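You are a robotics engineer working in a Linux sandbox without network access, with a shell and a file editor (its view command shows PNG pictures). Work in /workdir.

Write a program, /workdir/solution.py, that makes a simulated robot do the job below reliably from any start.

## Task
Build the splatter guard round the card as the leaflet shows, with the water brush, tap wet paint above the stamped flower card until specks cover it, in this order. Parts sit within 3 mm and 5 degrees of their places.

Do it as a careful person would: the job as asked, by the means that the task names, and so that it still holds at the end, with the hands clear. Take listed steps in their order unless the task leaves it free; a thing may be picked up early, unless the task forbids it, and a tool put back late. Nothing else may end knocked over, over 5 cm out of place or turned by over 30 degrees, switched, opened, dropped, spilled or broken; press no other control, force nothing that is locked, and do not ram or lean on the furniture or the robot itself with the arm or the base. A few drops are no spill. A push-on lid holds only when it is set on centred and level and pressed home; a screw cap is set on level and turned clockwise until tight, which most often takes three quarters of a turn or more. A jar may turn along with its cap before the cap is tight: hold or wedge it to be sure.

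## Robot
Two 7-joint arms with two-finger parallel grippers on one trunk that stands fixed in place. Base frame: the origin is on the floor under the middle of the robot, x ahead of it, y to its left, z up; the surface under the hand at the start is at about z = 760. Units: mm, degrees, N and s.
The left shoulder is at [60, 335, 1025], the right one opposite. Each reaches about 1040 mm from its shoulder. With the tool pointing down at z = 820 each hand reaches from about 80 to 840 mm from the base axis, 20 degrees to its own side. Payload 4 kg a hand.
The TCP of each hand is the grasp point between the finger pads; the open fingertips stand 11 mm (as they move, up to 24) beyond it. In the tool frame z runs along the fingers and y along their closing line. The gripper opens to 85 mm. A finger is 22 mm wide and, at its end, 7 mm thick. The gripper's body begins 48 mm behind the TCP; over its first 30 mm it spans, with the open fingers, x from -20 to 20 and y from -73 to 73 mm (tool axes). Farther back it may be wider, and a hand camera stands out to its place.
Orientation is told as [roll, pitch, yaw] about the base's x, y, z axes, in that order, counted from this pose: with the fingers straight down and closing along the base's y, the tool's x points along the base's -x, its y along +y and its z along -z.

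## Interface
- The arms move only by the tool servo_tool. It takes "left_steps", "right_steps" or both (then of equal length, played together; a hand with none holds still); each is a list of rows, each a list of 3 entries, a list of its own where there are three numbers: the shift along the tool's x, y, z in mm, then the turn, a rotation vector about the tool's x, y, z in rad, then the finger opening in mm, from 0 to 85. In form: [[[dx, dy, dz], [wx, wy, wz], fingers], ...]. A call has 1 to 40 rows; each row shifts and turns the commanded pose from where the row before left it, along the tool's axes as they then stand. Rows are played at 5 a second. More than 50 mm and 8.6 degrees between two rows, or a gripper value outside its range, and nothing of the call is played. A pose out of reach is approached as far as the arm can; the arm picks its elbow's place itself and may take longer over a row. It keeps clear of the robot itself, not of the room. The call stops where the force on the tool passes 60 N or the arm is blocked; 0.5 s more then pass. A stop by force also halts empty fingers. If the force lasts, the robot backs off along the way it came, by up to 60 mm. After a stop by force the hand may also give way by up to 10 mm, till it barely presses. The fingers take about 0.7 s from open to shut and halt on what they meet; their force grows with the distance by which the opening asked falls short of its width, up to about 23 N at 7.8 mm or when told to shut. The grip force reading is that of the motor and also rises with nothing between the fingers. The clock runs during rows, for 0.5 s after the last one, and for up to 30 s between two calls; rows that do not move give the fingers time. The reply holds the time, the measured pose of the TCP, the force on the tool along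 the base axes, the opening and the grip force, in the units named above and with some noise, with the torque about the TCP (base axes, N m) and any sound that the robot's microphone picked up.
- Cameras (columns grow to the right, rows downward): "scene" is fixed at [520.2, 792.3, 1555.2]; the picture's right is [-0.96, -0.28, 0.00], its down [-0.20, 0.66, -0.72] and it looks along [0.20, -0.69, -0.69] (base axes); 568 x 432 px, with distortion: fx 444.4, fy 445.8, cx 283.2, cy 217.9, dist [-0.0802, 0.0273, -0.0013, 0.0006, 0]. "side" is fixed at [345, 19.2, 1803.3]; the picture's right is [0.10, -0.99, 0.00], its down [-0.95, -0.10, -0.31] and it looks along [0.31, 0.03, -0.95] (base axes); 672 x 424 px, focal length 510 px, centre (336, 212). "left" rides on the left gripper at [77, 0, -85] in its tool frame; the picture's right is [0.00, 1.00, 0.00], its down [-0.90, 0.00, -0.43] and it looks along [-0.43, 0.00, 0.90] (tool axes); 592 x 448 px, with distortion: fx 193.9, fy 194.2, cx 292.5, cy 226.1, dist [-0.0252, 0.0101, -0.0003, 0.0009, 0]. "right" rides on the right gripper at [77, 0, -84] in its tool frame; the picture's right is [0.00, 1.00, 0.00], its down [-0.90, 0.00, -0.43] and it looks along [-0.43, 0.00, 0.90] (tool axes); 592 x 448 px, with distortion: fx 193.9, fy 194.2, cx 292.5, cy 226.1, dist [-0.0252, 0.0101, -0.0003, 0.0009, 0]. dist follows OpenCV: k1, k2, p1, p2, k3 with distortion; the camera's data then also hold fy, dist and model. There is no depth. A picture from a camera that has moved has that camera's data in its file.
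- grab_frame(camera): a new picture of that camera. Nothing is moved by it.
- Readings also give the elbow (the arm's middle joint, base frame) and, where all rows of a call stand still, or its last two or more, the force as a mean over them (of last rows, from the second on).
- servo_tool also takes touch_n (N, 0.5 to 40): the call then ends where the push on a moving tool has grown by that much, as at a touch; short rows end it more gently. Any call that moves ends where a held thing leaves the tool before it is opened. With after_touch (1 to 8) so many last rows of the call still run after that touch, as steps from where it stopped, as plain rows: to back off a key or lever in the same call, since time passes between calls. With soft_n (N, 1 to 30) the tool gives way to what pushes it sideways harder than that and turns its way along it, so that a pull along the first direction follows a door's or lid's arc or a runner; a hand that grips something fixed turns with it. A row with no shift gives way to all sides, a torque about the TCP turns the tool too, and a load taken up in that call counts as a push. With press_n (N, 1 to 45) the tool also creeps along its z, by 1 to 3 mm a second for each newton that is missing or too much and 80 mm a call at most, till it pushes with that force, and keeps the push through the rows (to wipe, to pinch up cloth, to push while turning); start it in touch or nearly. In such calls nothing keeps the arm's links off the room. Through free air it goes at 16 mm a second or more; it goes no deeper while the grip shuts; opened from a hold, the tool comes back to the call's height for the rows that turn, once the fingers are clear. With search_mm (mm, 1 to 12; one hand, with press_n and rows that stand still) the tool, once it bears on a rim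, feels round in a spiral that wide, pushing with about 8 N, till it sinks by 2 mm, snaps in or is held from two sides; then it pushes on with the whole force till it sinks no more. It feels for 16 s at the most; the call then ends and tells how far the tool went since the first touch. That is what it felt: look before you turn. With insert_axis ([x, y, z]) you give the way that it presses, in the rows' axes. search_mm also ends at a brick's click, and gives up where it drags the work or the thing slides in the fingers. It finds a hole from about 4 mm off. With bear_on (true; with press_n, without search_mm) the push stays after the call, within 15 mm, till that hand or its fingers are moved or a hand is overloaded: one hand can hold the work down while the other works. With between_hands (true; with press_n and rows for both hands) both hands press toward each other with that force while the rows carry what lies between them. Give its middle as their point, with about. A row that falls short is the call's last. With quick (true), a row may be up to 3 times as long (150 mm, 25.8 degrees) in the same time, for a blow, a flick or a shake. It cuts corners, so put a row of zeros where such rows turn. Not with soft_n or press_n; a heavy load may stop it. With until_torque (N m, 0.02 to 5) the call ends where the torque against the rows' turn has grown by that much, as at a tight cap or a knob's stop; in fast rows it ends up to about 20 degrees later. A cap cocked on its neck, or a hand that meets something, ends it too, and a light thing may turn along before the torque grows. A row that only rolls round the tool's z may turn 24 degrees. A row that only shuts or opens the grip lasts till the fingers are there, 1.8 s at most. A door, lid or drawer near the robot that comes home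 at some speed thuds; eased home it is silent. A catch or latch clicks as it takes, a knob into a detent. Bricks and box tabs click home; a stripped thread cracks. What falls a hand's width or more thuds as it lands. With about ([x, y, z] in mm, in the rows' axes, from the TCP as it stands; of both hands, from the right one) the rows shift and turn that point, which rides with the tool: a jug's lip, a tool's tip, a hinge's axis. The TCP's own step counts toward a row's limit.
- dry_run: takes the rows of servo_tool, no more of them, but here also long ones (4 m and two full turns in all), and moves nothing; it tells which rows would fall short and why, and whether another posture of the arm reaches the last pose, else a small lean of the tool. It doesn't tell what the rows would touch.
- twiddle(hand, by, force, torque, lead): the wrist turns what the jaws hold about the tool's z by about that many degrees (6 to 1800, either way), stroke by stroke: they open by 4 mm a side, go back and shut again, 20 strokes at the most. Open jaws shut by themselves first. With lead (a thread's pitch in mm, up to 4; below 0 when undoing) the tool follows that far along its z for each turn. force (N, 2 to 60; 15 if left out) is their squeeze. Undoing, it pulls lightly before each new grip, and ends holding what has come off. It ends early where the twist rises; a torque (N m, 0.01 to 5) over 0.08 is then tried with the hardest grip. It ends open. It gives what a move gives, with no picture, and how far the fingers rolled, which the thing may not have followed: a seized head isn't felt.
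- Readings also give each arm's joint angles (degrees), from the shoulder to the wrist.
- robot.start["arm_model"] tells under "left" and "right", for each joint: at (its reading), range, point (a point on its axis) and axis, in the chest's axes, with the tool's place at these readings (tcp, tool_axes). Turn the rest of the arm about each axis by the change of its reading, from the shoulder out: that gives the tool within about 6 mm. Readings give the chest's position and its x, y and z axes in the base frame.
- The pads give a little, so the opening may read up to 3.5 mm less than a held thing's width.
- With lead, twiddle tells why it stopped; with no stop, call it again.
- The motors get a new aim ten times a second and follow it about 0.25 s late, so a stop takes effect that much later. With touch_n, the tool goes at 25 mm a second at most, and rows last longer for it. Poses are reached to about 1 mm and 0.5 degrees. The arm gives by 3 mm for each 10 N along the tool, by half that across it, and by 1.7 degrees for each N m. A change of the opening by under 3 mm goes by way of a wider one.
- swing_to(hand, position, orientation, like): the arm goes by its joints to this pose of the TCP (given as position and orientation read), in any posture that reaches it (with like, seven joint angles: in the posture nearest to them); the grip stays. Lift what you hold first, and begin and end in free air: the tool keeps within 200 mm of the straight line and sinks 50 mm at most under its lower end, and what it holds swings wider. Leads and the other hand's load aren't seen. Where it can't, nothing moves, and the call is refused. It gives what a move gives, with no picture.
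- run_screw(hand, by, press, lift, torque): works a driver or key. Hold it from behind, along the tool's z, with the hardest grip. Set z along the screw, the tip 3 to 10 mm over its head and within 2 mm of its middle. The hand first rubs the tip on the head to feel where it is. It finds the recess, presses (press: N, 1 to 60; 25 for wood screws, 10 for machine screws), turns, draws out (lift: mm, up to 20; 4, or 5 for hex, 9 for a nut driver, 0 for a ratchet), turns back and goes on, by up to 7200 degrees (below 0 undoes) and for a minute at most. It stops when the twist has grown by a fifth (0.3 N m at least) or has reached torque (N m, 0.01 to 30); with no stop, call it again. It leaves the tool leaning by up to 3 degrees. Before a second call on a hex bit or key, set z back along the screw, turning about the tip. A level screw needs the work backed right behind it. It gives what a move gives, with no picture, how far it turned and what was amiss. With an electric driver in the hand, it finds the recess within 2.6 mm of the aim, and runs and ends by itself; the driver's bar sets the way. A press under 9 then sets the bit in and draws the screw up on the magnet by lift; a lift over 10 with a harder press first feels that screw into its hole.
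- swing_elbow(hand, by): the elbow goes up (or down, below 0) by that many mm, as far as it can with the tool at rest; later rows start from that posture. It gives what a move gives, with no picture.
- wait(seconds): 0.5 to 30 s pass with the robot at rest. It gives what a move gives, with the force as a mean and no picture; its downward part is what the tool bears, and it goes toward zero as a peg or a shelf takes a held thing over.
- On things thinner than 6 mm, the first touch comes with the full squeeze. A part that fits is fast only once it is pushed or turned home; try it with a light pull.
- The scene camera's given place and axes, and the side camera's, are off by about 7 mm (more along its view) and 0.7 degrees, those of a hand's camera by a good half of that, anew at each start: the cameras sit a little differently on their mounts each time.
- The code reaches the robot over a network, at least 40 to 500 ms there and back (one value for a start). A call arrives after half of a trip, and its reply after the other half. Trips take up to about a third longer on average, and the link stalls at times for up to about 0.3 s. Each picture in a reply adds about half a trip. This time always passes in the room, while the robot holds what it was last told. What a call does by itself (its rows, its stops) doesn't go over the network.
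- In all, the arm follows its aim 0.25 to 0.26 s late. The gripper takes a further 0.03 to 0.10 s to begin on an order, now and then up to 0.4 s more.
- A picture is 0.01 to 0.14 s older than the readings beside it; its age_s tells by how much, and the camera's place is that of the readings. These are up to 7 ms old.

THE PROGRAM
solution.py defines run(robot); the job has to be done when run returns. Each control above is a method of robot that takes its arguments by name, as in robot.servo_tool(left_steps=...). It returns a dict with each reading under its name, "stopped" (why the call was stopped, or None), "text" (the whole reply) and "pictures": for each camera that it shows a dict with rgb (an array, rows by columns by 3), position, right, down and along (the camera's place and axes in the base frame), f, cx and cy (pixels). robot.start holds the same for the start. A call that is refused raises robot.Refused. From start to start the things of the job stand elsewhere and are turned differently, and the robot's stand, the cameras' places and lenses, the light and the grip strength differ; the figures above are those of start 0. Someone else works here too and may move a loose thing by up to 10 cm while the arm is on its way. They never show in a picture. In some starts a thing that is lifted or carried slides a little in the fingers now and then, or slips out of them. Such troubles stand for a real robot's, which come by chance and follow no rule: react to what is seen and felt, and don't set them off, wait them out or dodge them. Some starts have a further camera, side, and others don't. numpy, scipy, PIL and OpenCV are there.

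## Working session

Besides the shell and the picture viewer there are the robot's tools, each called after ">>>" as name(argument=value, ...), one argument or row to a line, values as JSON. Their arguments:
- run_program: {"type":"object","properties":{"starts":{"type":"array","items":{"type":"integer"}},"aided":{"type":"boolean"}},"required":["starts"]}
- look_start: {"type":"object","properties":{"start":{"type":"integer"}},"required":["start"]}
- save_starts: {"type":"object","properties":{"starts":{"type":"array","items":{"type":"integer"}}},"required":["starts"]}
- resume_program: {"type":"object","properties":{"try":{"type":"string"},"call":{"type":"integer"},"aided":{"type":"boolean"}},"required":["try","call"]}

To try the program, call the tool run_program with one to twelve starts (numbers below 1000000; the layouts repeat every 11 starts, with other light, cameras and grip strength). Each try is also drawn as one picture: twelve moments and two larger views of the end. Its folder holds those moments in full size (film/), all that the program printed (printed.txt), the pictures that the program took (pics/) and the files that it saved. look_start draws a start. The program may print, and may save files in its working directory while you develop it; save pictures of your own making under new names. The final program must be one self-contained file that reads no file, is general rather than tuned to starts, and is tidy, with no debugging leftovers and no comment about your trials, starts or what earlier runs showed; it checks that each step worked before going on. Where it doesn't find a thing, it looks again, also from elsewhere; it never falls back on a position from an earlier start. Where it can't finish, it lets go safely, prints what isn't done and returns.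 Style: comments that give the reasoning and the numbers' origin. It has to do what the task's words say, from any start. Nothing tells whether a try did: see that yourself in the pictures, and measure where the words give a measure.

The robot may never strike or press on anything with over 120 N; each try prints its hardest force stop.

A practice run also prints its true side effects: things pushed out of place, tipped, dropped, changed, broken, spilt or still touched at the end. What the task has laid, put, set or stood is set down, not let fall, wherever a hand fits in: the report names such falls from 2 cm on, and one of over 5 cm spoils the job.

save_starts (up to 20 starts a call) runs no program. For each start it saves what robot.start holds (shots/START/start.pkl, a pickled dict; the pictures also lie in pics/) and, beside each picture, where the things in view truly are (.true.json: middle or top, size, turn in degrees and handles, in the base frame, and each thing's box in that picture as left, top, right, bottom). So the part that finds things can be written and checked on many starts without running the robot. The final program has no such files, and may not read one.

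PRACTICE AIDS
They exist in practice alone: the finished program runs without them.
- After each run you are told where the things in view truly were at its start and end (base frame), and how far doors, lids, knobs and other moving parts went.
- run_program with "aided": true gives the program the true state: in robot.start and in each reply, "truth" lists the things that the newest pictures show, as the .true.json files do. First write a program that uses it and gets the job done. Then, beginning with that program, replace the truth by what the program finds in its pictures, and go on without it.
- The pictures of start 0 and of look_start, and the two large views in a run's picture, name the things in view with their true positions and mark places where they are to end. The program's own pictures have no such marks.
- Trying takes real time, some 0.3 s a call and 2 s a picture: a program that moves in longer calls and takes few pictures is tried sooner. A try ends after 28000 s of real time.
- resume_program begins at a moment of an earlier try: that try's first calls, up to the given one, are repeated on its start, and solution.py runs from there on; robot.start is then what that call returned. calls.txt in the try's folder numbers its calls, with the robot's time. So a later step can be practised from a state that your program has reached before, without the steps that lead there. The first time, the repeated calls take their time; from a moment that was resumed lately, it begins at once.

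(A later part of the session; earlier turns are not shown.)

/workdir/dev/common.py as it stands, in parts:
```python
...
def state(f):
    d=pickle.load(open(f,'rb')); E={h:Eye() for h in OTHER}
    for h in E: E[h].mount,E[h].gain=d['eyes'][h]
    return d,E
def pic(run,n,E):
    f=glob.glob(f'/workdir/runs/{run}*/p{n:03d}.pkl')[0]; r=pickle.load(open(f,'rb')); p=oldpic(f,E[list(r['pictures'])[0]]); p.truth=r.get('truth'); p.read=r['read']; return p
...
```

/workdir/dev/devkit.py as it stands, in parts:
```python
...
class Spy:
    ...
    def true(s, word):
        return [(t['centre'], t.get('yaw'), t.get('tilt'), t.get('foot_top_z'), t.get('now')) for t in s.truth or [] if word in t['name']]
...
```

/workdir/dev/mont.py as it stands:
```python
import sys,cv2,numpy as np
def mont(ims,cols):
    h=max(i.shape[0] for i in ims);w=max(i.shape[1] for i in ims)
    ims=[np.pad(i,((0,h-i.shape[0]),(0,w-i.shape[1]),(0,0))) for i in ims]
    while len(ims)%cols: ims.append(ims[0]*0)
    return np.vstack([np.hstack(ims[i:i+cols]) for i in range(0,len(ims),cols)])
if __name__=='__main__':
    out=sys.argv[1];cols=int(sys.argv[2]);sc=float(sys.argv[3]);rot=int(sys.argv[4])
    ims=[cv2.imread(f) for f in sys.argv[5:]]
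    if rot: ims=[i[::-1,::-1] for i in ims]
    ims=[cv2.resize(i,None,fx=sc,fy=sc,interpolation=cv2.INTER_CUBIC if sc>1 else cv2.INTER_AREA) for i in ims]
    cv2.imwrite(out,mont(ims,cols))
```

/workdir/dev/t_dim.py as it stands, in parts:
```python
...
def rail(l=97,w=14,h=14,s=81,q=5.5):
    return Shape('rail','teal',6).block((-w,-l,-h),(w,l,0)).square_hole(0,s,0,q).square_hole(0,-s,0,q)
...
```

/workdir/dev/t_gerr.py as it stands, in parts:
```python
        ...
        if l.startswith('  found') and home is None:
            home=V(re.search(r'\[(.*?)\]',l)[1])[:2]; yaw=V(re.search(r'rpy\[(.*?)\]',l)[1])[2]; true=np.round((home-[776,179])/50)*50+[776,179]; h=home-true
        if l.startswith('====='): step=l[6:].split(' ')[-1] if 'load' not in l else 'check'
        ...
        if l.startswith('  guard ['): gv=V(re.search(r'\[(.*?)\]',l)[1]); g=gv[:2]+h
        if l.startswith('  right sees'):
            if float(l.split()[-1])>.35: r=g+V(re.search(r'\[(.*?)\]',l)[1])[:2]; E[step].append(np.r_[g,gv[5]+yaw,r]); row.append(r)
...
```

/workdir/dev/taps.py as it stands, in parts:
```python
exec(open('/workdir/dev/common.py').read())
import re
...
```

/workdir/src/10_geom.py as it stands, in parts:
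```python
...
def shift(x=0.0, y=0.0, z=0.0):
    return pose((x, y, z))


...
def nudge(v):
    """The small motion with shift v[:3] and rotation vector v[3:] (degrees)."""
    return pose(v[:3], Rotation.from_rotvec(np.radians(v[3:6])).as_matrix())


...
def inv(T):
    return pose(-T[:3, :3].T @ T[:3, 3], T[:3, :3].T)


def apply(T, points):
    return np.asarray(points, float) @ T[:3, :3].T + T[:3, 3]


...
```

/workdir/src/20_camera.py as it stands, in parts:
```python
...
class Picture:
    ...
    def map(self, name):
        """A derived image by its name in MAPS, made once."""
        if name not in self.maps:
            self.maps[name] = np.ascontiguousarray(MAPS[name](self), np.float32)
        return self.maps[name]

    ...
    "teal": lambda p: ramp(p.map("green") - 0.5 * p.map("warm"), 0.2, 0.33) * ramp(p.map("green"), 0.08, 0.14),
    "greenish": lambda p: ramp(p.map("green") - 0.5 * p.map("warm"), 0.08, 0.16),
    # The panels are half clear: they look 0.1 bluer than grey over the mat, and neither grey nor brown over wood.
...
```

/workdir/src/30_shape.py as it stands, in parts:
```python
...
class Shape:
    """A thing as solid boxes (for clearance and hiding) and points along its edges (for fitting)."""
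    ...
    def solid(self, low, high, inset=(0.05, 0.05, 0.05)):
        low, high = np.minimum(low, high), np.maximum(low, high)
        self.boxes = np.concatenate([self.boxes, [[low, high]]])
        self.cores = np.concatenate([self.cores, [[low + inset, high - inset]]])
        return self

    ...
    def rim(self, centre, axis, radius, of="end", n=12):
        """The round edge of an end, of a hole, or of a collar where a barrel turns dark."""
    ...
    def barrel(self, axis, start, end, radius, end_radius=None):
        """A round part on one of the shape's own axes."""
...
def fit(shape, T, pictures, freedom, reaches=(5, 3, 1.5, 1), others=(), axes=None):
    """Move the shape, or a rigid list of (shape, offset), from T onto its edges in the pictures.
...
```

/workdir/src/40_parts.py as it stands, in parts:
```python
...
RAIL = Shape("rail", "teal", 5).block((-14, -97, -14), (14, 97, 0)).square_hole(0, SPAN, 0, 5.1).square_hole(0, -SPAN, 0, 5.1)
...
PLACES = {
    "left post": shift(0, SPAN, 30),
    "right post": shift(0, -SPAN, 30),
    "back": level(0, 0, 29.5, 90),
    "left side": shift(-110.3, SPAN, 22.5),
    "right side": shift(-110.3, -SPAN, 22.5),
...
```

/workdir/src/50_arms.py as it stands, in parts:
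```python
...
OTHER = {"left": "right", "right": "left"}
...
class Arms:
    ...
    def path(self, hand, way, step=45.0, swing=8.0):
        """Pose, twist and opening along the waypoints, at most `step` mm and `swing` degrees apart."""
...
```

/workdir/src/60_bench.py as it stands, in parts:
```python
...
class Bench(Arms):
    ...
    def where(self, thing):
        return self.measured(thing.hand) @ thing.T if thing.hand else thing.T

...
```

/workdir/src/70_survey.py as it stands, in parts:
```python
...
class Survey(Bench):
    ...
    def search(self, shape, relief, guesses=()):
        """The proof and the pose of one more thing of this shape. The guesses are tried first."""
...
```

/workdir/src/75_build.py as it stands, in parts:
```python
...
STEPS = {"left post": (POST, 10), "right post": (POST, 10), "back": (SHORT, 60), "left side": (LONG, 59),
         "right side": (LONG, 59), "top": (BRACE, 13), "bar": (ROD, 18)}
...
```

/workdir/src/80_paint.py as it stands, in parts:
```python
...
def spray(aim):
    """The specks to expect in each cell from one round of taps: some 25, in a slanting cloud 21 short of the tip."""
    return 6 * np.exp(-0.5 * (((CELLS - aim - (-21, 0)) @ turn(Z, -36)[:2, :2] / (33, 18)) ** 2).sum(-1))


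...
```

```bash
cd /workdir; cat src/70_survey.py; grep -n "sits bar\|refit rod\|=====\|MISHAP" runs/077_start222/log.txt | cut -c1-200 | tail -50
```

```text
# ---------------------------------------------------------------- finding the things

# Tool poses for calibration, as unlike as the wrist allows: twist, tilt, heading of the tilt, place.
VIEWS = [(150, 0, 0, (0, 0, 230)), (100, 30, 0, (-40, -30, 160)), (70, 30, 90, (0, -40, 220)), (20, 35, 90, (0, -60, 140)),
         (0, 35, -90, (0, 80, 190)), (-50, 30, -30, (-20, 40, 130)), (-90, 25, 0, (30, -20, 200))]


def within_reach(hand, T):
    return min((shift(-back) @ T for back in range(0, 200, 20)), key=lambda U: max(strain(hand, U), 0.7))


class Survey(Bench):
    """Finds the things, at the start and whenever one is lost."""

    def __init__(self, robot):
        super().__init__(robot)
        self.rail = self.card = self.palette = self.brush = None
        self.mishaps = 0

    def spot_rail(self):
        """Roughly where the work is: from the hands as they stand, else from further places."""
        for ahead, aside in ((0, 0), (-60, 120), (60, -240)):
            if ahead:
                self.go_both({hand: [shift(ahead, aside) @ self.aim[hand], *REST] for hand in OTHER})
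            pictures = [self.look(hand) for hand in OTHER]
            for picture in pictures:
                picture.eye.balance([picture])
            relief = Relief(pictures, (450, -450), (1050, 650), 4)
            for _, T in relief.candidates(RAIL, shift(z=MAT + 14), range(-45, 46, 3), 3):
                T, score = fit(RAIL, T, pictures, (6, 20, 2, 0.2, 0.2, 3), (16, 10, 5, 3, 2))
                if score > 0.15:
                    return level(*T[:2, 3], MAT + 14, heading(T[:3, 0]))
        raise Trouble("the rail is not to be seen")

    def calibration_round(self):
        """Both hands look at the table from seven sides; returns the pictures once the cameras are known."""
        middles = {"left": apply(self.home, (-230, 80, -17)), "right": apply(self.home, (-230, -280, 3))}
        marks = {"left": apply(self.home, (-190, 80, 0)), "right": apply(self.home, (-190, -130, 0))}
        for aside in (0, 40):
            pictures = {hand: [] for hand in OTHER}
            for twist, tilt, toward, place in VIEWS:
                self.go_both({hand: [within_reach(hand, tool(middles[hand] + place + aside * Y, tilt, toward, side * twist)), *REST]
                              for hand, side in (("left", -1), ("right", 1))})
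                for hand in OTHER:
                    pictures[hand].insert(0, self.look(hand))
            for hand in OTHER:
                self.eyes[hand].balance(pictures[hand])
            results = [calibrate(pictures[hand], marks[hand]) for hand in OTHER]
            log("cal", results)
            if all(count >= 30 and misfit < 0.7 for count, misfit in results):
                return pictures
        raise Trouble("the hand cameras could not be calibrated")

    def look_round(self, place):
        """Pictures of a place from four sides, by the nearer hand unless that one is full."""
        hand = "left" if place[1] > 0 else "right"
        if self.load(hand) and abs(place[1]) < 250:
            hand = OTHER[hand]
        if abs(self.aim[OTHER[hand]][1, 3] - place[1]) < 450:
            self.make_way(OTHER[hand])
        target, pictures = np.array([*place[:2], TABLE + 25]), []
        toward = heading(target - SHOULDER[hand])
        middle = middle_twist(hand, tool(target))
        for twist in middle + np.array([135, 45, -45, -135]) * (1 if self.twist[hand] > middle else -1):
            views = [viewing(target, far, tilt, toward, twist) for far in (230, 280, 330) for tilt in (0, 15, 30, 45)]
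            T = self.standpoint(hand, views, 85, 25)
            if T is not None:
                with contextlib.suppress(Trouble):
                    self.travel(hand, T, None if self.load(hand) else 85)
                    pictures.append(self.look(hand))
        return pictures

    def relief_round(self, place):
        place = np.clip(place[:2], (380, -600), (self.home[0, 3] - 80, 600))
        pictures = self.look_round(place)
        return Relief(pictures, place - 250, place + 250) if len(pictures) > 1 else None

    def vacant(self, shape, T):
        """Whether no known thing fills that place."""
        inner = apply(T, 0.7 * shape.skin[::7] + 0.3 * shape.skin.mean(0))
        return not any(inside(self.where(t), t.shape.boxes, inner).mean() > 0.2 for t in self.things if not t.lost)

    def claim(self, picture):
        """Mark the edges of the known things: they prove nothing about another one."""
        picture.claimed[:] = 0
        strokes = []
        for thing in [t for t in self.things if not t.lost and t.shape is not LEAFLET]:
            e, _ = edges_in_view(thing.shape, self.where(thing), picture, self.screens(thing))
            ends = e[:, None, :3] + e[:, None, 3:6] * [[-0.6], [0.6]] * thing.shape.spacing
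            strokes += list(np.rint(picture.project(apply(self.where(thing), ends))).astype(np.int32))
        cv2.polylines(picture.claimed, strokes, False, 1, 2)

    def try_pose(self, shape, T, pictures):
        """The proof and the fitted pose of a guess. An edge that other things hide counts as a third of a miss."""
        screens = self.screens()
        freedom = (4, 4, 4, 6, 6, 6) if shape in GRASPS else (4, 4, 0.3, 0.1, 0.1, 3)
        T, score = fit(shape, T, pictures, freedom, (6, 4, 2, 1.5, 1), screens)
        free, whole = (sum(len(edges_in_view(shape, T, p, others)[0]) for p in pictures) for others in (screens, ()))
        return score * free / (free + (whole - free) / 3 + 1) * self.vacant(shape, T), T

    def search(self, shape, relief, guesses=()):
        """The proof and the pose of one more thing of this shape. The guesses are tried first."""
        def best(poses):
            return max([self.try_pose(shape, T, relief.pictures) for T in poses], key=first, default=(0, None))

        for picture in relief.pictures:
            self.claim(picture)
        score, T = best(guesses)
        if score < shape.proof:
            floors = (TABLE + 1, BOARD_TOP) if shape in GRASPS else (TABLE,) if shape in (BOARD, JAR) else (MAT,)
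            likely = [[T for _, T in relief.candidates(shape, shift(z=floor) @ lying, yaws, 10) if self.vacant(shape, T)]
                      for lying, yaws in RESTS[shape] for floor in floors]
            score, T = best([T for poses in likely for T in poses[:2 if shape is POST else 4]])
        log("search", shape.name, score, "" if T is None else brief(T))
        if score < 0.8 and shape in GRASPS and self.mishaps:
            rough = relief.coarser()
            likely = [c for lying in tumbles(shape) for c in rough.candidates(shape, shift(z=MAT) @ lying, range(0, 360, 4), 8)]
            poses = [U for _, U in sorted(likely, key=first, reverse=True) if self.vacant(shape, U)][:40]
            score, T = max((score, T), best(poses), key=first)
            log("tumbled", shape.name, score, "" if T is None else brief(T))
        if shape is LONG and T is not None:     # only its notch and its tongue tell which way round it lies
            score, T = best([T @ flip @ shift(x) for flip in FLIPS for x in (0, -8, 8)])
        if not score:
            return 0, None
        if shape is POST:       # its two ends differ only by the tenon and the pin
            T = max((T, T @ turn(X, 180)), key=lambda U: 0.3 * (U[2, 2] > 0.95)
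                    + fit(POST_ENDS, U, relief.pictures, [0.3] * 6, (1.5, 1), self.screens())[1])
        corners = apply(T, shape.edges[:, :3])
        low = corners[corners[:, 2].argmin()]
        log("  found", score, brief(T), true_thing(self, shape))
        return score, shift(z=np.clip(self.floor(low) - low[2], 0, 2)) @ T

    def find(self, shape, near, relief=None, guesses=()):
        """Search the pictures at hand, then look afresh: at the place, then at others round it."""
        best = self.search(shape, relief, guesses) if relief else (0, None)
        steps = [(0, 0), (-140, 0), (0, -220), (0, 220), (-140, -220), (-140, 220), (-70, -440), (-70, 440)]
        # A thing that has fallen among others may be partly hidden, so less is asked of it as the search goes on.
        while best[0] < shape.proof - 0.025 * min(8 - len(steps), 6):
            if not steps:
                raise Trouble(f"the {shape.name} is not to be found")
            relief = self.relief_round(near[:2] + steps.pop(0))
            if relief:
                best = max(best, self.search(shape, relief, guesses), key=first)
        return best[1]

    def slots(self, shape):
        return [self.board.T @ slot @ turn(Z, a) for slot in RACK.get(shape, []) for a in (0, 180)]

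    def find_again(self, thing):
        if not thing.lost:
            return
        save(self, "lost")
        place, relief = thing.T[:3, 3], None
        if self.floor(place) == BOARD_TOP:      # the board may have been moved, with all that is on it
            relief = self.relief_round(place)
            self.board.lost = True
            score, T = self.search(BOARD, relief, [self.board.T]) if relief else (0, None)
            self.board.lost = False
            if score > BOARD.proof and max(apart(T, self.board.T)) > 3:
                moved = T @ inv(self.board.T)
                for rider in [t for t in self.things if not t.hand and self.floor(t.T[:3, 3]) == BOARD_TOP]:
                    rider.T = moved @ rider.T
        thing.T, thing.lost = self.find(thing.shape, place, relief, [thing.T, *self.slots(thing.shape)]), False

    def persist(self, step, *args):
        """Do a step; after a mishap, get clear, find what was lost and do it again."""
        stuck = 0
        for tries in itertools.count(1):
            for thing in self.things:
                self.find_again(thing)
            try:
                return step(*args)
            except (Trouble, self.robot.Refused) as trouble:
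                print(f"Mishap: {trouble}.")
                log("MISHAP", trouble)
                self.mishaps += 1
                self.back_off()
                if tries == 10 or self.mishaps > 25:
                    raise
            # Three failures in a row with a thing in hand may lie with the way that it is held.
            stuck = stuck + 1 if any(map(self.load, OTHER)) else 0
            for hand in OTHER:
                if stuck % 3 == 0 and self.load(hand):
                    with contextlib.suppress(Trouble):
                        self.put_aside(hand)

    def survey(self):
        def found(shape, relief, guesses=()):
            middle = np.array([relief.xs.mean(), relief.ys.mean()])
            return self.add(shape, self.find(shape, middle, relief, guesses))

        self.home = self.spot_rail()
        leaflet = self.add(LEAFLET, self.home @ BEHIND_RAIL)
        pictures = self.calibration_round()
        corner = self.home[:2, 3]
        relief = Relief(pictures.pop("left"), corner + (-400, -270), corner + (60, 420))
        self.rail, self.card, self.palette, self.brush = (found(shape, relief) for shape in (RAIL, CARD, PALETTE, BRUSH))
        self.home = self.rail.T = level(*self.rail.T[:2, 3], MAT + 14, heading(self.rail.T[:3, 0]))
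        leaflet.T = self.home @ BEHIND_RAIL
        relief = Relief(pictures.pop("right") + self.look_round(corner + (-200, -470)), corner + (-440, -760), corner + (100, -200))
        self.board = found(BOARD, relief)
        score, jar = self.search(JAR, relief)
        if score > JAR.proof:
            self.add(JAR, jar)
        for shape in (LONG, LONG, SHORT, ROD, BRACE, POST, POST):
            found(shape, relief, self.slots(shape))
79:===== left post
125:===== right post
182:===== back
231:===== left side
271:===== right side
310:===== top
356:===== bar
363:  refit rod [0.96 0.13 0.02 0.   0.03 0.  ] 0.79 rival []
373:  refit rod [-0.38  0.07  0.23 -0.   -0.07 -0.04] 0.83 rival []
383:  refit rod [ 0.1   0.04 -0.24 -0.    0.09 -0.02] 0.8 rival []
394:  refit rod [ 3.24  1.03 -0.34  0.03 -0.21 -0.29] 0.79 rival []
395:  sits bar [ 3.24  1.03 -0.34  0.03 -0.21 -0.29] 0.79 TRUE 
396:MISHAP the rod does not sit right
417:===== bar
426:  refit rod [-1.5  -0.83  0.03  0.   -0.01  0.18] 0.97 rival []
435:  refit rod [ 0.26 -0.02  0.53 -0.    0.18  0.01] 0.83 rival []
446:  refit rod [-0.28  0.79 -0.41 -0.05 -0.41  0.19] 0.85 rival []
447:  sits bar [-0.28  0.79 -0.41 -0.05 -0.41  0.19] 0.85 TRUE 
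465:  refit rod [0.45 0.77 0.02 0.01 0.06 0.38] 0.78 rival []
466:  sits bar [0.45 0.77 0.02 0.01 0.06 0.38] 0.78 TRUE 
494:===== load 0 True
532:MISHAP the brush left the left hand
575:  refit rod [ 0.2   0.33 -0.23 -0.03 -0.1  -0.11] 0.71 rival [(array([ 7.62,  0.39, -0.92, -0.03, -0.16, -0.19]), 0.78)]
576:  sits bar [ 0.2   0.33 -0.23 -0.03 -0.1  -0.11] 0.71 TRUE 
607:===== load 1 True
669:===== load 2 False
724:===== load 3 False
765:===== load 4 False
821:===== load 5 False
878:===== load 6 True
940:===== load 7 False
977:===== put back
1021:  refit rod [ 0.21  0.17  0.06 -0.01 -0.05 -0.13] 0.72 rival [(array([ 8.7 ,  0.14, -0.03, -0.01,  0.65, -0.06]), 0.79)]
1022:  sits bar [ 0.21  0.17  0.06 -0.01 -0.05 -0.13] 0.72 TRUE 
```

```bash
cd /workdir; cat > dev/t_knob.py <<'E'
exec(open('/workdir/dev/common.py').read())
import re
from multiprocessing import Pool
V=lambda l:np.array(re.search(r'\[(.*?)\]',l)[1].replace(',',' ').split(),float)
def log(*a): pass
KN=Shape("knobs","any",3,("greenish",92.5)).solid((-92,-3.4,-3.4),(92,3.4,3.4)).barrel(X, 92, 104, 9).barrel(X, -104, -92, 9)
for end in (X,-X): KN.rim(103.5*end,end,8.5,n=24).rim(92*end,-end,8.5,n=24)
def one(d):
    L=open(d+'/log.txt').read().split('\n'); R=os.path.basename(d); out=[]; st=None; pics={}
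    for l in L:
        if l.startswith('SAVED'): w=l.split(); st=f'{d}/{w[1]}_{w[3]}.state'
        m=re.match(r'#(\d+) pic (\w+)',l)
        if m: pics[m[2]]=int(m[1])
        if l.startswith('  guard ['): g=V(l)
        if l.startswith('  right sees'): rs=V(l)*(float(l.split()[-1])>.35)
        if l.startswith('  sits bar') and st:
            s,E=state(st); rail=s['rest']['home']@nudge(g); P=[pic(R,pics[h],E) for h in OTHER]
            P[1].stated=rail@inv(rail@shift(*rs))@P[1].stated
            scr=[(rail,RAIL.cores)]+[(rail@PLACES[k],STEPS[k][0].cores) for k in STEPS if k!='bar']
            seat=rail@PLACES['bar']; T=seat@nudge(V(l))
            res=[fit(KN,T@shift(x),P,(3,.5,.5,.1,.2,.2),(3,1.5,1),scr,T[:3,:3]) for x in range(-18,19,3)]
            res=[(apply(inv(seat),U[:3,3])[0],q) for U,q in res]; b=max(res,key=lambda r:r[1]); sec=max([r for r in res if abs(r[0]-b[0])>1.5],key=lambda r:r[1])
            tr=''
            if P[0].truth:
                c=[t['centre'] for p in P for t in p.truth if 'rod' in t['name']]
                if c: tr=f'true {apply(inv(seat),c[0])[0]:.1f}'
            out.append(f"{R} p{pics['left']} old {V(l)[0]:5.1f}  knobs {b[0]:5.1f} {b[1]:.2f}  next {sec[0]:5.1f} {sec[1]:.2f} {tr}")
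    return out
with Pool(8) as p:
    for o in p.map(one,sorted(glob.glob('/workdir/runs/07[27]_start*'))): print('\n'.join(o))
E
python3 dev/t_knob.py
```

```text
072_start107 p291 old  -0.3  knobs  -0.7 0.90  next  -3.9 0.53 true -0.7
072_start107 p294 old   0.1  knobs  -0.8 0.97  next   0.9 0.97 true -0.4
072_start107 p663 old  -0.0  knobs  -0.3 0.85  next  10.5 0.51 true -0.5
072_start111 p222 old   1.2  knobs   1.2 0.86  next   6.0 0.42 true 1.0
072_start111 p225 old   0.5  knobs   0.2 0.98  next   3.0 0.88 true 1.2
072_start111 p683 old   0.5  knobs   1.1 1.00  next   3.8 0.74 true 0.9
072_start132 p256 old   0.1  knobs  -0.1 0.88  next  -3.6 0.47 true -0.2
072_start132 p259 old  -0.0  knobs   0.4 0.99  next   7.5 0.45 true -0.7
072_start132 p512 old  -0.3  knobs   0.2 0.98  next  -1.9 0.97 true -0.9
072_start133 p313 old  -1.5  knobs  -0.8 0.78  next  -4.0 0.46 true -2.0
072_start133 p317 old  -0.5  knobs  -0.3 0.97  next  -1.9 0.96 true -2.8
072_start134 p214 old  -0.1  knobs  -0.4 0.79  next   3.8 0.49 true 0.6
072_start134 p217 old   0.3  knobs  -0.4 0.99  next   1.4 0.93 true -0.1
072_start134 p480 old   0.3  knobs   0.9 1.00  next  -3.7 0.76 true -0.2
072_start136 p225 old  -0.6  knobs  -1.0 0.85  next  -4.5 0.45 true -0.9
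072_start136 p228 old  -0.2  knobs   0.7 0.97  next  -0.9 0.96 true -1.0
072_start136 p596 old  -0.2  knobs  -0.2 0.96  next  -1.8 0.96 true -1.3
072_start138 p194 old   0.1  knobs   0.1 0.81  next  -2.5 0.40 true -0.3
072_start138 p198 old  -0.3  knobs   0.6 0.98  next  -1.0 0.97 true -1.5
072_start138 p513 old  -0.1  knobs   0.7 0.96  next  -0.8 0.95 true -1.1
072_start140 p215 old   0.6  knobs   0.9 0.87  next  11.9 0.45 true -0.5
072_start140 p219 old   0.5  knobs   1.7 0.98  next   0.1 0.97 true -0.5
072_start140 p493 old   0.4  knobs   1.2 1.00  next  -0.9 0.89 true -1.3
072_start142 p208 old   0.9  knobs   0.5 0.82  next   4.4 0.50 true 1.1
072_start142 p211 old   0.5  knobs   0.2 0.95  next   2.0 0.94 true 0.4
072_start142 p539 old   0.8  knobs   0.9 0.97  next  -4.2 0.50 true 0.2
077_start212 p213 old   1.3  knobs   1.6 0.83  next   4.3 0.48 
077_start212 p217 old   0.1  knobs  -1.0 0.99  next   0.6 0.97 
077_start212 p573 old   0.2  knobs   1.3 0.99  next  -0.5 0.98 
077_start213 p230 old  -1.0  knobs  -2.9 0.77  next   0.6 0.59 
077_start213 p233 old   0.3  knobs  -0.4 1.00  next   1.5 1.00 
077_start213 p679 old   0.4  knobs   1.8 0.99  next  -0.1 0.96 
077_start214 p226 old   1.1  knobs   1.0 0.82  next   6.9 0.42 
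077_start214 p229 old   0.4  knobs   1.1 0.94  next  -0.8 0.89 
077_start214 p559 old   0.6  knobs   2.2 0.84  next   0.2 0.82 
077_start215 p206 old   1.9  knobs   2.3 0.79  next  12.9 0.46 
077_start215 p210 old  -1.1  knobs  -1.1 0.88  next   8.4 0.47 
077_start215 p496 old  -1.1  knobs  -1.0 0.96  next  -7.1 0.51 
077_start216 p228 old   0.2  knobs   0.1 0.86  next  -3.2 0.51 
077_start216 p231 old   0.2  knobs   0.0 0.97  next  12.3 0.64 
077_start216 p455 old   0.3  knobs   1.8 0.97  next  -0.2 0.97 
077_start217 p232 old  -0.8  knobs  -0.6 0.75  next  -3.4 0.46 
077_start217 p236 old  -0.3  knobs   0.6 0.97  next  -1.4 0.89 
077_start217 p273 old  -0.1  knobs   0.7 0.98  next  -1.0 0.95 
077_start217 p674 old  -0.4  knobs   0.1 1.00  next  10.0 0.41 
077_start218 p229 old   0.9  knobs   1.1 0.84  next  12.2 0.45 
077_start218 p233 old   0.8  knobs   2.2 0.98  next   0.6 0.97 
077_start218 p478 old   0.6  knobs   2.0 0.99  next   0.4 0.97 
077_start219 p206 old   1.5  knobs   1.7 0.85  next  12.6 0.45 
077_start219 p210 old   0.3  knobs   1.7 0.98  next  -0.1 0.96 
077_start219 p470 old   0.3  knobs   0.5 0.96  next  -4.7 0.50 
077_start220 p237 old  -1.2  knobs  -1.5 0.77  next   1.8 0.66 
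077_start220 p240 old   0.7  knobs   2.1 0.97  next   0.4 0.96 
077_start220 p554 old   0.6  knobs   1.8 0.97  next  -1.3 0.78 
077_start221 p224 old  -0.8  knobs  -0.8 0.86  next  -3.9 0.45 
077_start221 p228 old  -0.6  knobs  -1.4 1.00  next   0.4 1.00 
077_start221 p578 old  -0.5  knobs  -2.0 0.99  next  -0.3 0.97 
077_start222 p239 old   3.2  knobs   3.4 0.76  next  13.8 0.45 
077_start222 p260 old  -0.3  knobs  -0.3 0.87  next  -4.3 0.42 
077_start222 p263 old   0.5  knobs   1.1 0.82  next  10.9 0.33 
077_start222 p329 old   0.2  knobs   5.4 0.96  next   7.9 0.93 
077_start222 p614 old   0.2  knobs   7.7 1.00  next   3.0 0.82 
077_start223 p199 old   0.5  knobs   0.6 0.78  next  11.5 0.44 
077_start223 p203 old   1.0  knobs   2.6 0.97  next   0.9 0.94 
077_start223 p653 old   1.0  knobs   2.6 0.98  next   0.8 0.94 
```

```bash
cd /workdir; for d in runs/07[012]_start* runs/06[5-9]_start*; do grep -h "plan rod\|sits bar" $d/log.txt 2>/dev/null | head -2 | sed 's/.*TRUE//; s/.*rpy/rpy/' | tr '\n' ' ' | cut -c1-150 | sed "s|^|$d |"; echo; done | grep array; sed -n 356,396p runs/077_start222/log.txt | cut -c1-170; grep -A42 "===== bar" runs/072_start133/log.txt | cut -c1-170
```

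```text
runs/072_start107 rpy[180. -40. 180.]', 26)]  (array([-1. ,  0. ,  0.5]), -180.0, 90, [776.0, 279.0, 770.0]) 
runs/072_start111 rpy[180. -20. 180.]', 26)]  (array([0. , 1. , 0.5]), 180.0, 90, [776.0, 279.0, 770.0]) 
runs/072_start132 rpy[180. -40. 180.]', 26)]  (array([-1. ,  0. ,  0.5]), 180.0, 90, [876.0, 279.0, 770.0]) 
runs/072_start133 rpy[180.  20. 180.]', 26)]  (array([ 0. , -2. ,  0.5]), 0.0, 90, [776.0, 279.0, 770.0]) 
runs/072_start134 rpy[180. -40. 180.]', 26)]  (array([ 0. , -1. ,  0.5]), -180.0, 90, [826.0, 179.0, 770.0]) 
runs/072_start136 rpy[180. -40. 180.]', 26)]  (array([0. , 0. , 0.5]), 180.0, 90, [826.0, 229.0, 770.0]) 
runs/072_start138 rpy[180.  20. 180.]', 26)]  (array([ 0. , -1. ,  0.5]), 1.0, 90, [776.0, 229.0, 770.0]) 
runs/072_start140 rpy[180.  40. 180.]', 26)]  (array([1. , 0. , 0.5]), 0.0, 90, [776.0, 279.0, 770.0]) 
runs/072_start142 rpy[180. -40. 180.]', 26)]  (array([-1. ,  0. ,  0.5]), 180.0, 90, [776.0, 229.0, 770.0]) 
runs/065_start121 rpy[180. -40.   0.]', 26)]  (array([-1. ,  0. ,  0.5]), 0.0, 90, [876.0, 279.0, 770.0]) 
runs/065_start122 rpy[180.  20. 180.]', 26)]  (array([ 1. , -1. ,  0.5]), 0.0, 90, [776.0, 279.0, 770.0]) 
runs/065_start124 rpy[180. -40. 180.]', 26)]  (array([ 0. , -1. ,  0.5]), -180.0, 90, [776.0, 179.0, 770.0]) 
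runs/065_start126 rpy[180.  20. 180.]', 26)]  (array([ 0. , -1. ,  0.5]), 0.0, 90, [776.0, 229.0, 770.0]) 
runs/065_start128 rpy[ 154.6  -37.2 -164. ]', 26)]  (array([1. , 0. , 0.5]), 180.0, 90, [826.0, 179.0, 770.0]) 
runs/065_start130 rpy[ 154.6  -37.2 -164. ]', 26)]  (array([0. , 0. , 0.5]), 180.0, 90, [776.0, 179.0, 770.0]) 
===== bar
SAVED bar call 219
plan rod 1.7 [('[-15.4   0.   15.5] rpy[180.  40. 180.]', 26)]
#220 t479.1  R14 [449.6, -479.4, 999.9] F[-1.0, -1.2, 0.2] w85.5 q[-67, 20, -57, 102, 17, 58, 66] e1422   
#221 t480.1 swing_to R0 [450.1, -479.2, 999.8] F[0.2, 0.5, -0.4] w85.5 {'position': [449.6, -479.4, 999.9], 'orientation': [8.6, 4.8, -119.3], 'like': [-25.0, 11.0, 0.0, 
#222 t485.3  L19 [567.8, -288.9, 842.8] F[0.9, -0.6, 0.5] w25.9 q[63, 66, 0, 46, 43, 53, 95] e1196   
#223 pic left 
  refit rod [0.96 0.13 0.02 0.   0.03 0.  ] 0.79 rival []
#224 t487.0  L2 [578.9, -289.6, 831.3] F[-0.3, -0.2, -0.3] w25.9   
#225 t489.9  L11 [603.9, -291.2, 800.6] F[0.3, -0.3, -0.2] w25.9 {'touch_n': 8.0}  
#226 t491.4  L2 [603.8, -291.3, 800.7] F[-0.2, -0.5, 0.3] w9.9   
#227 t493.4  L6 [604.4, -290.9, 843.1] F[-1.1, 0.6, -0.2] w9.9   
#228 t498.6  L21 [645.8, 164.6, 890.5] F[0.4, -0.7, -0.4] w9.9 q[34, 66, 9, 37, 27, 98, 60] e1197   
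#229 pic left 
#230 pic right 
  guard [ 0.89  1.39 -0.01 -0.   -0.   -0.18] 0.67
  right sees [0. 0. 0.] 0.0
  refit rod [-0.38  0.07  0.23 -0.   -0.07 -0.04] 0.83 rival []
#231 t502.0  L7 [646.5, 166.1, 858.8] F[-0.1, 0.6, 0.2] w9.9   
#232 t504.5  L9 [646.6, 166.1, 848.2] F[0.5, 0.0, 0.3] w9.9 {'touch_n': 4.0}  
  peck 0 0 [-0.7   0.58 -7.13]
#233 t505.8  L3 [646.9, 166.2, 841.2] F[-0.1, -0.2, -0.6] w9.9 {'touch_n': 5.0}  
  down [-0.4   0.68  3.87]
#234 pic left 
#235 pic right 
  guard [ 2.73  3.2   0.02  0.   -0.   -0.26] 0.76
  right sees [0. 0. 0.] 0.0
  refit rod [ 0.1   0.04 -0.24 -0.    0.09 -0.02] 0.8 rival []
  lined up [-1.27  0.12  3.6 ]
#236 t508.6  L4 [647.8, 166.9, 837.9] F[-0.9, -0.8, 0.2] w9.9   
  lined up [-0.41  0.82  0.3 ]
#237 t509.9  L3 [647.8, 166.0, 838.1] F[-3.6, 0.0, 0.6] w9.9   
  lined up [-0.37 -0.16  0.42]
#238 t513.0  L9 [647.7, 133.6, 876.6] F[0.1, 1.5, -0.2] w25.7 q[36, 71, 8, 28, 26, 102, 60] e1164   
#239 pic left 
#240 pic right 
  guard [ 1.38  0.64  0.02  0.   -0.    0.19] 0.65
  right sees [0. 0. 0.] 0.0
  refit rod [ 3.24  1.03 -0.34  0.03 -0.21 -0.29] 0.79 rival []
  sits bar [ 3.24  1.03 -0.34  0.03 -0.21 -0.29] 0.79 TRUE 
MISHAP the rod does not sit right
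===== bar
SAVED bar call 291
plan rod 0.49 [('[-8.2  0.  16.3] rpy[180.  20. 180.]', 26)]
#292 t566.8  R15 [448.8, -479.0, 1001.1] F[-1.0, -0.4, -0.9] w85.2 q[21, 15, 58, 105, -22, 60, 104] e1431   
#293 t571.9 swing_to R0 [449.1, -479.2, 1000.9] F[-0.2, -0.3, -0.4] w85.2 {'position': [448.8, -479.0, 1001.1], 'orientation': [8.9, 5.1, -119.4], 'like': [-25.0, 11.0, 0
#294 t581.0  L39 [562.3, -191.9, 856.6] F[-0.8, 0.2, 0.4] w25.6 q[44, 60, -22, 50, 39, 64, 111] e1238   
#295 pic left 
  refit rod [-0.76  0.07 -0.04  0.   -0.   -0.1 ] 0.88 rival []
#296 t582.3  L2 [568.0, -191.4, 841.4] F[0.6, -0.3, 0.4] w25.6   
#297 t584.8  L10 [581.3, -193.1, 803.3] F[0.6, -0.1, 0.3] w25.6 {'touch_n': 8.0}  
#298 t586.0  L2 [581.3, -193.1, 803.4] F[-0.1, 0.3, -0.5] w10.0   
#299 t587.8  L6 [582.0, -193.2, 846.3] F[0.9, 0.2, -1.0] w10.0   
#300 t591.9  L17 [594.8, 269.0, 890.7] F[1.0, 0.3, 0.1] w10.0 q[16, 43, -2, 76, 21, 69, 64] e1334   
#301 t595.7  R16 [645.4, 60.9, 959.1] F[0.5, 0.1, -0.1] w85.2 q[-22, 71, -70, 94, -8, 4, 81] e1169   
#302 pic left 
#303 pic right 
  guard [ 0.06  0.18 -0.12 -0.01 -0.02  0.04] 0.77
  right sees [0.44 0.33 0.42] 0.72
  refit rod [ 1.07 -0.05 -1.26 -0.    0.03  0.  ] 0.9 rival []
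#304 t598.3  L6 [596.6, 268.3, 861.5] F[-0.6, 0.3, 0.3] w10.0   
#305 t600.7  L9 [596.2, 269.0, 850.8] F[-1.4, 0.0, 0.1] w10.0 {'touch_n': 4.0}  
  peck 0 0 [ 0.72  0.19 -7.52]
#306 t601.8  L3 [596.7, 268.5, 844.4] F[-0.4, 1.1, 0.9] w10.0 {'touch_n': 5.0}  
  down [ 1.21 -0.31  4.08]
#307 pic left 
#308 pic right 
  guard [ 0.07 -0.66 -0.12 -0.01 -0.02  0.34] 0.72
  right sees [0.06 0.69 0.18] 0.71
  refit rod [ 0.07 -0.03 -0.36 -0.   -0.01 -0.01] 0.81 rival []
  lined up [1.25 0.69 3.64]
#309 t604.0  L4 [596.7, 268.5, 841.3] F[-0.3, -0.1, -0.7] w10.0   
  lined up [1.17 0.69 0.54]
#310 t605.1  L3 [596.2, 268.0, 841.4] F[0.8, -0.2, -0.1] w10.0   
  lined up [0.67 0.2  0.64]
#311 t606.3  L3 [596.1, 268.0, 841.2] F[0.5, -0.5, -0.4] w10.0   
  lined up [0.57 0.2  0.44]
#312 t608.9  L9 [596.6, 251.9, 888.4] F[-0.7, 1.4, -0.1] w26.1 q[17, 44, -2, 75, 21, 70, 62] e1330   
#313 pic left 
#314 pic right 
  guard [ 0.49  0.39 -0.13 -0.01 -0.02  0.  ] 0.83
  right sees [ 0.03 -0.16 -0.16] 0.73
  sits bar [-1.46  0.09 -0.29 -0.01 -0.66  0.12] 0.93 TRUE (array([ 0. , -2. ,  0.5]), 0.0, 90, [776.0, 279.0, 770.0])
#315 t613.4  L16 [621.6, 280.0, 944.3] F[-1.0, -0.1, 0.6] w84.7 q[16, 22, 12, 116, 0, 2, -7] e1413   
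```

```bash
cd /workdir; for s in 213 223 216; do grep -h "  specks\|tap pose" runs/077_start$s/log.txt | grep -v "(-40, 125)" | cut -c1-260; echo; done | head -70; cat > dev/t_aim.py <<'E'
exec(open('/workdir/dev/common.py').read())
rng=np.random.default_rng(0)
shares=np.array([[8,9,9,3,7,8],[9,9,5,2,7,8],[8,9,9,3,7,8]]).T/10+.05
aims=list(itertools.product(range(-70,101,10),range(-24,25,8))); S=np.array([spray(a) for a in aims])
def old(c): return np.where(shares>.3,c/np.maximum(shares,.45),np.maximum(c,min(c.mean(),3)))
def new(c): return c+(1-shares)*ndimage.gaussian_filter(c*1.,.6)/ndimage.gaussian_filter(shares,.6)
for est in (old,new):
  for nm,u in (('log',lambda s:np.log(s+1)),('exp4',lambda s:-np.exp(-s/4)),('exp2.5',lambda s:-np.exp(-s/2.5)),('inv',lambda s:-1/(s+2))):
    N=[];M=[];T=[]
    for k in range(300):
        seen=np.zeros((6,3));true=seen.copy();e=seen.copy();n=0
        while not(e.sum()>=160 and e.min()>=3) and n<14:
            a=aims[u(e+S).sum((1,2)).argmax()]; lam=spray(a+rng.normal(0,7,2))*rng.uniform(.5,1.9)
            t=rng.poisson(lam); true+=t; seen+=rng.binomial(t,shares); e=est(seen); n+=1
        N.append(n);M.append(true.min());T.append(true.sum())
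    print(est.__name__,nm,'loads',np.mean(N).round(1),np.percentile(N,90),'true min',np.mean(M).round(1),(np.array(M)<2).mean().round(2),'sum',np.mean(T).round())
E
python3 dev/t_aim.py
```

```text
  tap pose (20, 0) 170
  specks 22 new 22 mid [22.  6.] sd [30. 25.] cells [[0, 0, 0, 1, 6, 0], [0, 0, 0, 3, 1, 0], [0, 2, 2, 5, 1, 1]] shares [[8, 9, 2, 9, 9, 0], [4, 9, 2, 9, 9, 9], [9, 9, 2, 9, 9, 9]]
  tap pose (-40, 0) 135
  specks 38 new 16 mid [-40. -20.] sd [39. 17.] cells [[1, 8, 2, 1, 6, 0], [0, 3, 0, 3, 1, 0], [0, 3, 1, 6, 1, 2]] shares [[8, 9, 2, 9, 9, 0], [4, 9, 2, 9, 9, 9], [9, 9, 2, 9, 9, 9]]
  tap pose (-30, 0) 155
  specks 59 new 23 mid [-61.  16.] sd [46. 17.] cells [[0, 9, 3, 2, 6, 0], [3, 4, 1, 4, 1, 0], [6, 8, 1, 7, 2, 2]] shares [[8, 9, 2, 9, 9, 0], [4, 9, 3, 9, 9, 9], [8, 9, 2, 9, 9, 9]]
  tap pose (80, 0) 145
  specks 82 new 24 mid [58.  6.] sd [32. 19.] cells [[1, 9, 4, 3, 9, 1], [3, 4, 1, 6, 6, 4], [6, 8, 1, 7, 6, 3]] shares [[8, 9, 2, 9, 9, 0], [4, 9, 2, 9, 9, 9], [8, 9, 2, 9, 9, 9]]
  tap pose (10, 0) 165
  specks 95 new 13 mid [4. 0.] sd [33. 27.] cells [[1, 9, 5, 4, 12, 0], [3, 5, 1, 10, 6, 4], [6, 8, 1, 9, 6, 5]] shares [[8, 9, 2, 9, 9, 0], [4, 9, 2, 9, 9, 9], [8, 9, 2, 9, 9, 9]]
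  tap pose (0, 0) 160
  specks 130 new 39 mid [10. -9.] sd [39. 20.] cells [[1, 13, 5, 15, 11, 1], [3, 11, 2, 16, 8, 5], [6, 8, 2, 10, 6, 7]] shares [[8, 9, 2, 9, 9, 0], [4, 9, 2, 9, 9, 9], [8, 9, 2, 9, 9, 9]]
  tap pose (0, 0) 160
  specks 151 new 22 mid [11.  3.] sd [41. 25.] cells [[1, 14, 8, 18, 12, 0], [3, 11, 4, 17, 13, 5], [6, 9, 4, 11, 7, 8]] shares [[8, 9, 2, 9, 9, 0], [4, 9, 2, 9, 9, 9], [8, 9, 3, 9, 9, 9]]
  tap pose (-50, -8) 130
  specks 168 new 25 mid [-52.  -5.] sd [24. 19.] cells [[1, 18, 8, 19, 12, 0], [4, 20, 3, 19, 12, 5], [6, 11, 4, 12, 6, 8]] shares [[8, 9, 2, 9, 9, 0], [4, 9, 2, 9, 9, 9], [8, 9, 2, 9, 9, 9]]
  tap pose (0, 8) 160
  specks 187 new 19 mid [  8. -16.] sd [38. 26.] cells [[1, 19, 10, 25, 13, 0], [5, 20, 4, 20, 12, 5], [6, 12, 5, 13, 8, 9]] shares [[8, 9, 2, 9, 9, 0], [4, 9, 1, 9, 9, 9], [8, 9, 2, 9, 9, 9]]
  tap pose (90, 0) 140
  specks 202 new 23 mid [54.  7.] sd [24. 17.] cells [[1, 17, 10, 27, 13, 0], [5, 20, 4, 18, 17, 9], [6, 11, 5, 13, 15, 11]] shares [[8, 9, 2, 9, 9, 0], [4, 9, 1, 9, 9, 9], [8, 9, 2, 9, 9, 9]]
  tap pose (0, 8) 160
  specks 204 new 10 mid [34.  7.] sd [32. 25.] cells [[1, 16, 9, 27, 15, 0], [5, 19, 3, 20, 17, 10], [6, 12, 4, 14, 16, 10]] shares [[8, 9, 2, 9, 9, 0], [4, 9, 2, 9, 9, 8], [8, 9, 2, 9, 9, 9]]
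  tap pose (0, 8) 160
  specks 217 new 12 mid [  5. -15.] sd [49. 14.] cells [[1, 20, 11, 29, 17, 0], [5, 20, 4, 20, 18, 10], [6, 12, 5, 13, 15, 11]] shares [[8, 9, 2, 9, 9, 0], [4, 9, 1, 9, 9, 8], [8, 9, 2, 9, 9, 9]]
  tap pose (0, 8) 160
  specks 228 new 15 mid [31.  2.] sd [28. 23.] cells [[1, 19, 8, 28, 21, 0], [5, 22, 6, 21, 19, 13], [6, 13, 4, 17, 16, 9]] shares [[8, 9, 2, 9, 9, 0], [4, 9, 2, 9, 9, 8], [8, 9, 2, 9, 9, 9]]
  tap pose (-50, -16) 130
  specks 254 new 28 mid [-72.  -9.] sd [33. 15.] cells [[8, 23, 8, 28, 20, 0], [13, 25, 5, 24, 19, 11], [7, 14, 4, 18, 17, 10]] shares [[8, 9, 2, 9, 9, 0], [4, 9, 2, 9, 9, 8], [8, 9, 2, 9, 9, 9]]

  tap pose (20, 0) 175
  specks 29 new 29 mid [29. -6.] sd [23. 21.] cells [[0, 0, 0, 8, 4, 0], [0, 0, 0, 5, 3, 1], [0, 0, 2, 4, 0, 2]] shares [[8, 9, 2, 9, 9, 0], [4, 9, 3, 9, 9, 9], [8, 9, 2, 9, 9, 9]]
  tap pose (-30, 0) 160
  specks 54 new 27 mid [-34.  -1.] sd [43. 19.] cells [[0, 5, 3, 8, 5, 0], [1, 3, 3, 8, 5, 1], [1, 1, 1, 4, 2, 3]] shares [[8, 9, 3, 9, 9, 0], [4, 9, 3, 9, 9, 9], [8, 9, 2, 9, 9, 9]]
  tap pose (-40, 0) 140
  specks 89 new 36 mid [-23.  -0.] sd [47. 19.] cells [[0, 8, 4, 12, 7, 0], [5, 9, 3, 12, 6, 1], [4, 3, 4, 5, 3, 3]] shares [[8, 9, 2, 9, 9, 0], [4, 9, 3, 9, 9, 9], [8, 9, 2, 9, 9, 9]]
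  tap pose (80, 8) 150
  specks 137 new 49 mid [50.  7.] sd [29. 19.] cells [[0, 9, 6, 14, 11, 1], [5, 8, 3, 13, 14, 9], [4, 3, 4, 9, 17, 7]] shares [[8, 9, 2, 9, 9, 0], [4, 9, 3, 9, 9, 9], [8, 9, 2, 9, 9, 9]]
  tap pose (-50, -8) 130
  specks 143 new 13 mid [-56. -12.] sd [38. 18.] cells [[1, 10, 5, 12, 10, 1], [6, 12, 4, 15, 15, 9], [4, 3, 3, 9, 17, 7]] shares [[8, 9, 3, 9, 9, 0], [4, 9, 2, 9, 9, 9], [8, 9, 2, 9, 9, 9]]
  tap pose (-20, 8) 165
  specks 167 new 31 mid [-4.  6.] sd [44. 19.] cells [[2, 11, 5, 14, 11, 1], [7, 19, 4, 17, 16, 10], [4, 5, 7, 9, 18, 7]] shares [[8, 9, 2, 9, 9, 0], [4, 9, 3, 9, 9, 9], [8, 9, 2, 9, 9, 9]]
  tap pose (-20, 8) 165
  specks 183 new 20 mid [8. 0.] sd [46. 18.] cells [[2, 13, 6, 18, 11, 1], [7, 20, 4, 18, 18, 11], [4, 5, 9, 10, 19, 7]] shares [[8, 9, 2, 9, 9, 0], [4, 9, 3, 9, 9, 9], [8, 9, 3, 9, 9, 9]]
  tap pose (-30, 8) 160
  specks 187 new 8 mid [-16. -12.] sd [44. 18.] cells [[2, 15, 6, 18, 11, 1], [8, 20, 5, 20, 18, 11], [5, 5, 7, 9, 19, 7]] shares [[8, 9, 3, 9, 9, 0], [4, 9, 2, 9, 9, 9], [8, 9, 2, 9, 9, 9]]
  tap pose (-10, 8) 165
  specks 204 new 24 mid [-17.  12.] sd [44. 20.] cells [[2, 15, 5, 18, 13, 1], [8, 22, 6, 22, 16, 12], [7, 10, 9, 10, 20, 8]] shares [[8, 9, 2, 9, 9, 0], [4, 9, 2, 9, 9, 9], [8, 9, 2, 9, 9, 9]]
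  tap pose (-10, 0) 165
  specks 214 new 12 mid [  3. -11.] sd [36. 16.] cells [[2, 14, 10, 19, 13, 1], [8, 22, 6, 26, 20, 11], [8, 9, 7, 11, 20, 7]] shares [[8, 9, 2, 9, 9, 0], [4, 9, 2, 9, 9, 9], [8, 9, 2, 9, 9, 9]]
  tap pose (0, 8) 165
  specks 213 new 3 mid [-2. 34.] sd [55.  9.] cells [[2, 15, 6, 18, 14, 1], [8, 22, 6, 27, 16, 11], [7, 12, 8, 11, 20, 9]] shares [[8, 9, 2, 9, 9, 0], [4, 9, 2, 9, 9, 9], [8, 9, 2, 9, 9, 9]]
  tap pose (0, 0) 165
  specks 232 new 25 mid [  4. -13.] sd [42. 23.] cells [[2, 19, 9, 21, 18, 1], [8, 22, 7, 26, 17, 12], [8, 14, 8, 10, 21, 9]] shares [[8, 9, 3, 9, 9, 0], [4, 9, 2, 9, 9, 9], [8, 9, 2, 9, 9, 9]]
  tap pose (90, -8) 145
  specks 240 new 15 mid [51. 12.] sd [43. 16.] cells [[2, 19, 10, 21, 17, 1], [8, 22, 7, 27, 19, 14], [8, 14, 9, 10, 23, 9]] shares [[8, 9, 3, 9, 9, 0], [4, 9, 2, 9, 9, 9], [8, 9, 2, 9, 9, 9]]
  tap pose (90, -8) 145
  specks 244 new 13 mid [62.  2.] sd [19. 16.] cells [[2, 20, 9, 20, 20, 1], [8, 23, 7, 26, 17, 17], [7, 14, 8, 11, 24, 10]] shares [[8, 9, 2, 9, 9, 0], [4, 9, 2, 9, 9, 9], [8, 9, 2, 9, 9, 9]]

  tap pose (20, 0) 170
  specks 41 new 41 mid [23. -6.] sd [27. 20.] cells [[0, 0, 0, 12, 1, 0], [0, 1, 0, 7, 4, 5], [0, 0, 1, 5, 5, 0]] shares [[7, 9, 3, 9, 9, 0], [4, 9, 3, 9, 9, 9], [8, 9, 3, 9, 9, 9]]
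  tap pose (-30, 0) 160
  specks 68 new 28 mid [-40.  13.] sd [57. 17.] cells [[0, 1, 0, 12, 1, 0], [1, 7, 0, 9, 5, 7], [4, 5, 2, 6, 6, 2]] shares [[8, 9, 3, 9, 9, 0], [4, 9, 3, 9, 9, 9], [9, 9, 3, 9, 9, 9]]
  tap pose (-30, -8) 160
  specks 89 new 26 mid [-53.  -3.] sd [37. 20.] cells [[0, 6, 0, 17, 1, 0], [7, 8, 0, 10, 5, 6], [6, 5, 4, 6, 6, 2]] shares [[8, 9, 3, 9, 9, 0], [3, 9, 3, 9, 9, 9], [8, 9, 3, 9, 9, 9]]
  tap pose (0, -8) 165
  specks 119 new 34 mid [7. 4.] sd [45. 20.] cells [[0, 6, 3, 17, 3, 0], [10, 10, 2, 10, 9, 7], [5, 11, 5, 9, 9, 3]] shares [[8, 9, 3, 9, 9, 0], [3, 9, 3, 9, 9, 9], [8, 9, 3, 9, 9, 9]]
  tap pose (-50, -16) 130
  specks 140 new 23 mid [-60. -22.] sd [36. 12.] cells [[5, 13, 4, 19, 5, 0], [12, 12, 3, 11, 8, 7], [6, 10, 4, 9, 9, 3]] shares [[8, 9, 3, 9, 9, 0], [4, 9, 3, 9, 9, 9], [8, 9, 2, 9, 9, 9]]
  tap pose (80, 0) 145
  specks 151 new 18 mid [68.  3.] sd [39. 19.] cells [[5, 13, 3, 18, 8, 0], [12, 11, 1, 12, 11, 13], [6, 10, 4, 10, 9, 5]] shares [[8, 9, 3, 9, 9, 0], [4, 9, 2, 9, 9, 9], [8, 9, 2, 9, 9, 9]]
old log loads 9.7 13.0 true min 4.3 0.0 sum 248.0
old exp4 loads 8.6 11.0 true min 4.2 0.0 sum 212.0
old exp2.5 loads 8.4 10.0 true min 4.2 0.0 sum 207.0
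old inv loads 8.6 11.0 true min 4.1 0.0 sum 217.0
new log loads 8.2 10.100000000000023 true min 3.8 0.0 sum 210.0
new exp4 loads 7.6 9.0 true min 3.8 0.03 sum 190.0
new exp2.5 loads 7.6 9.0 true min 3.8 0.02 sum 184.0
new inv loads 7.7 9.0 true min 3.8 0.01 sum 191.0
```

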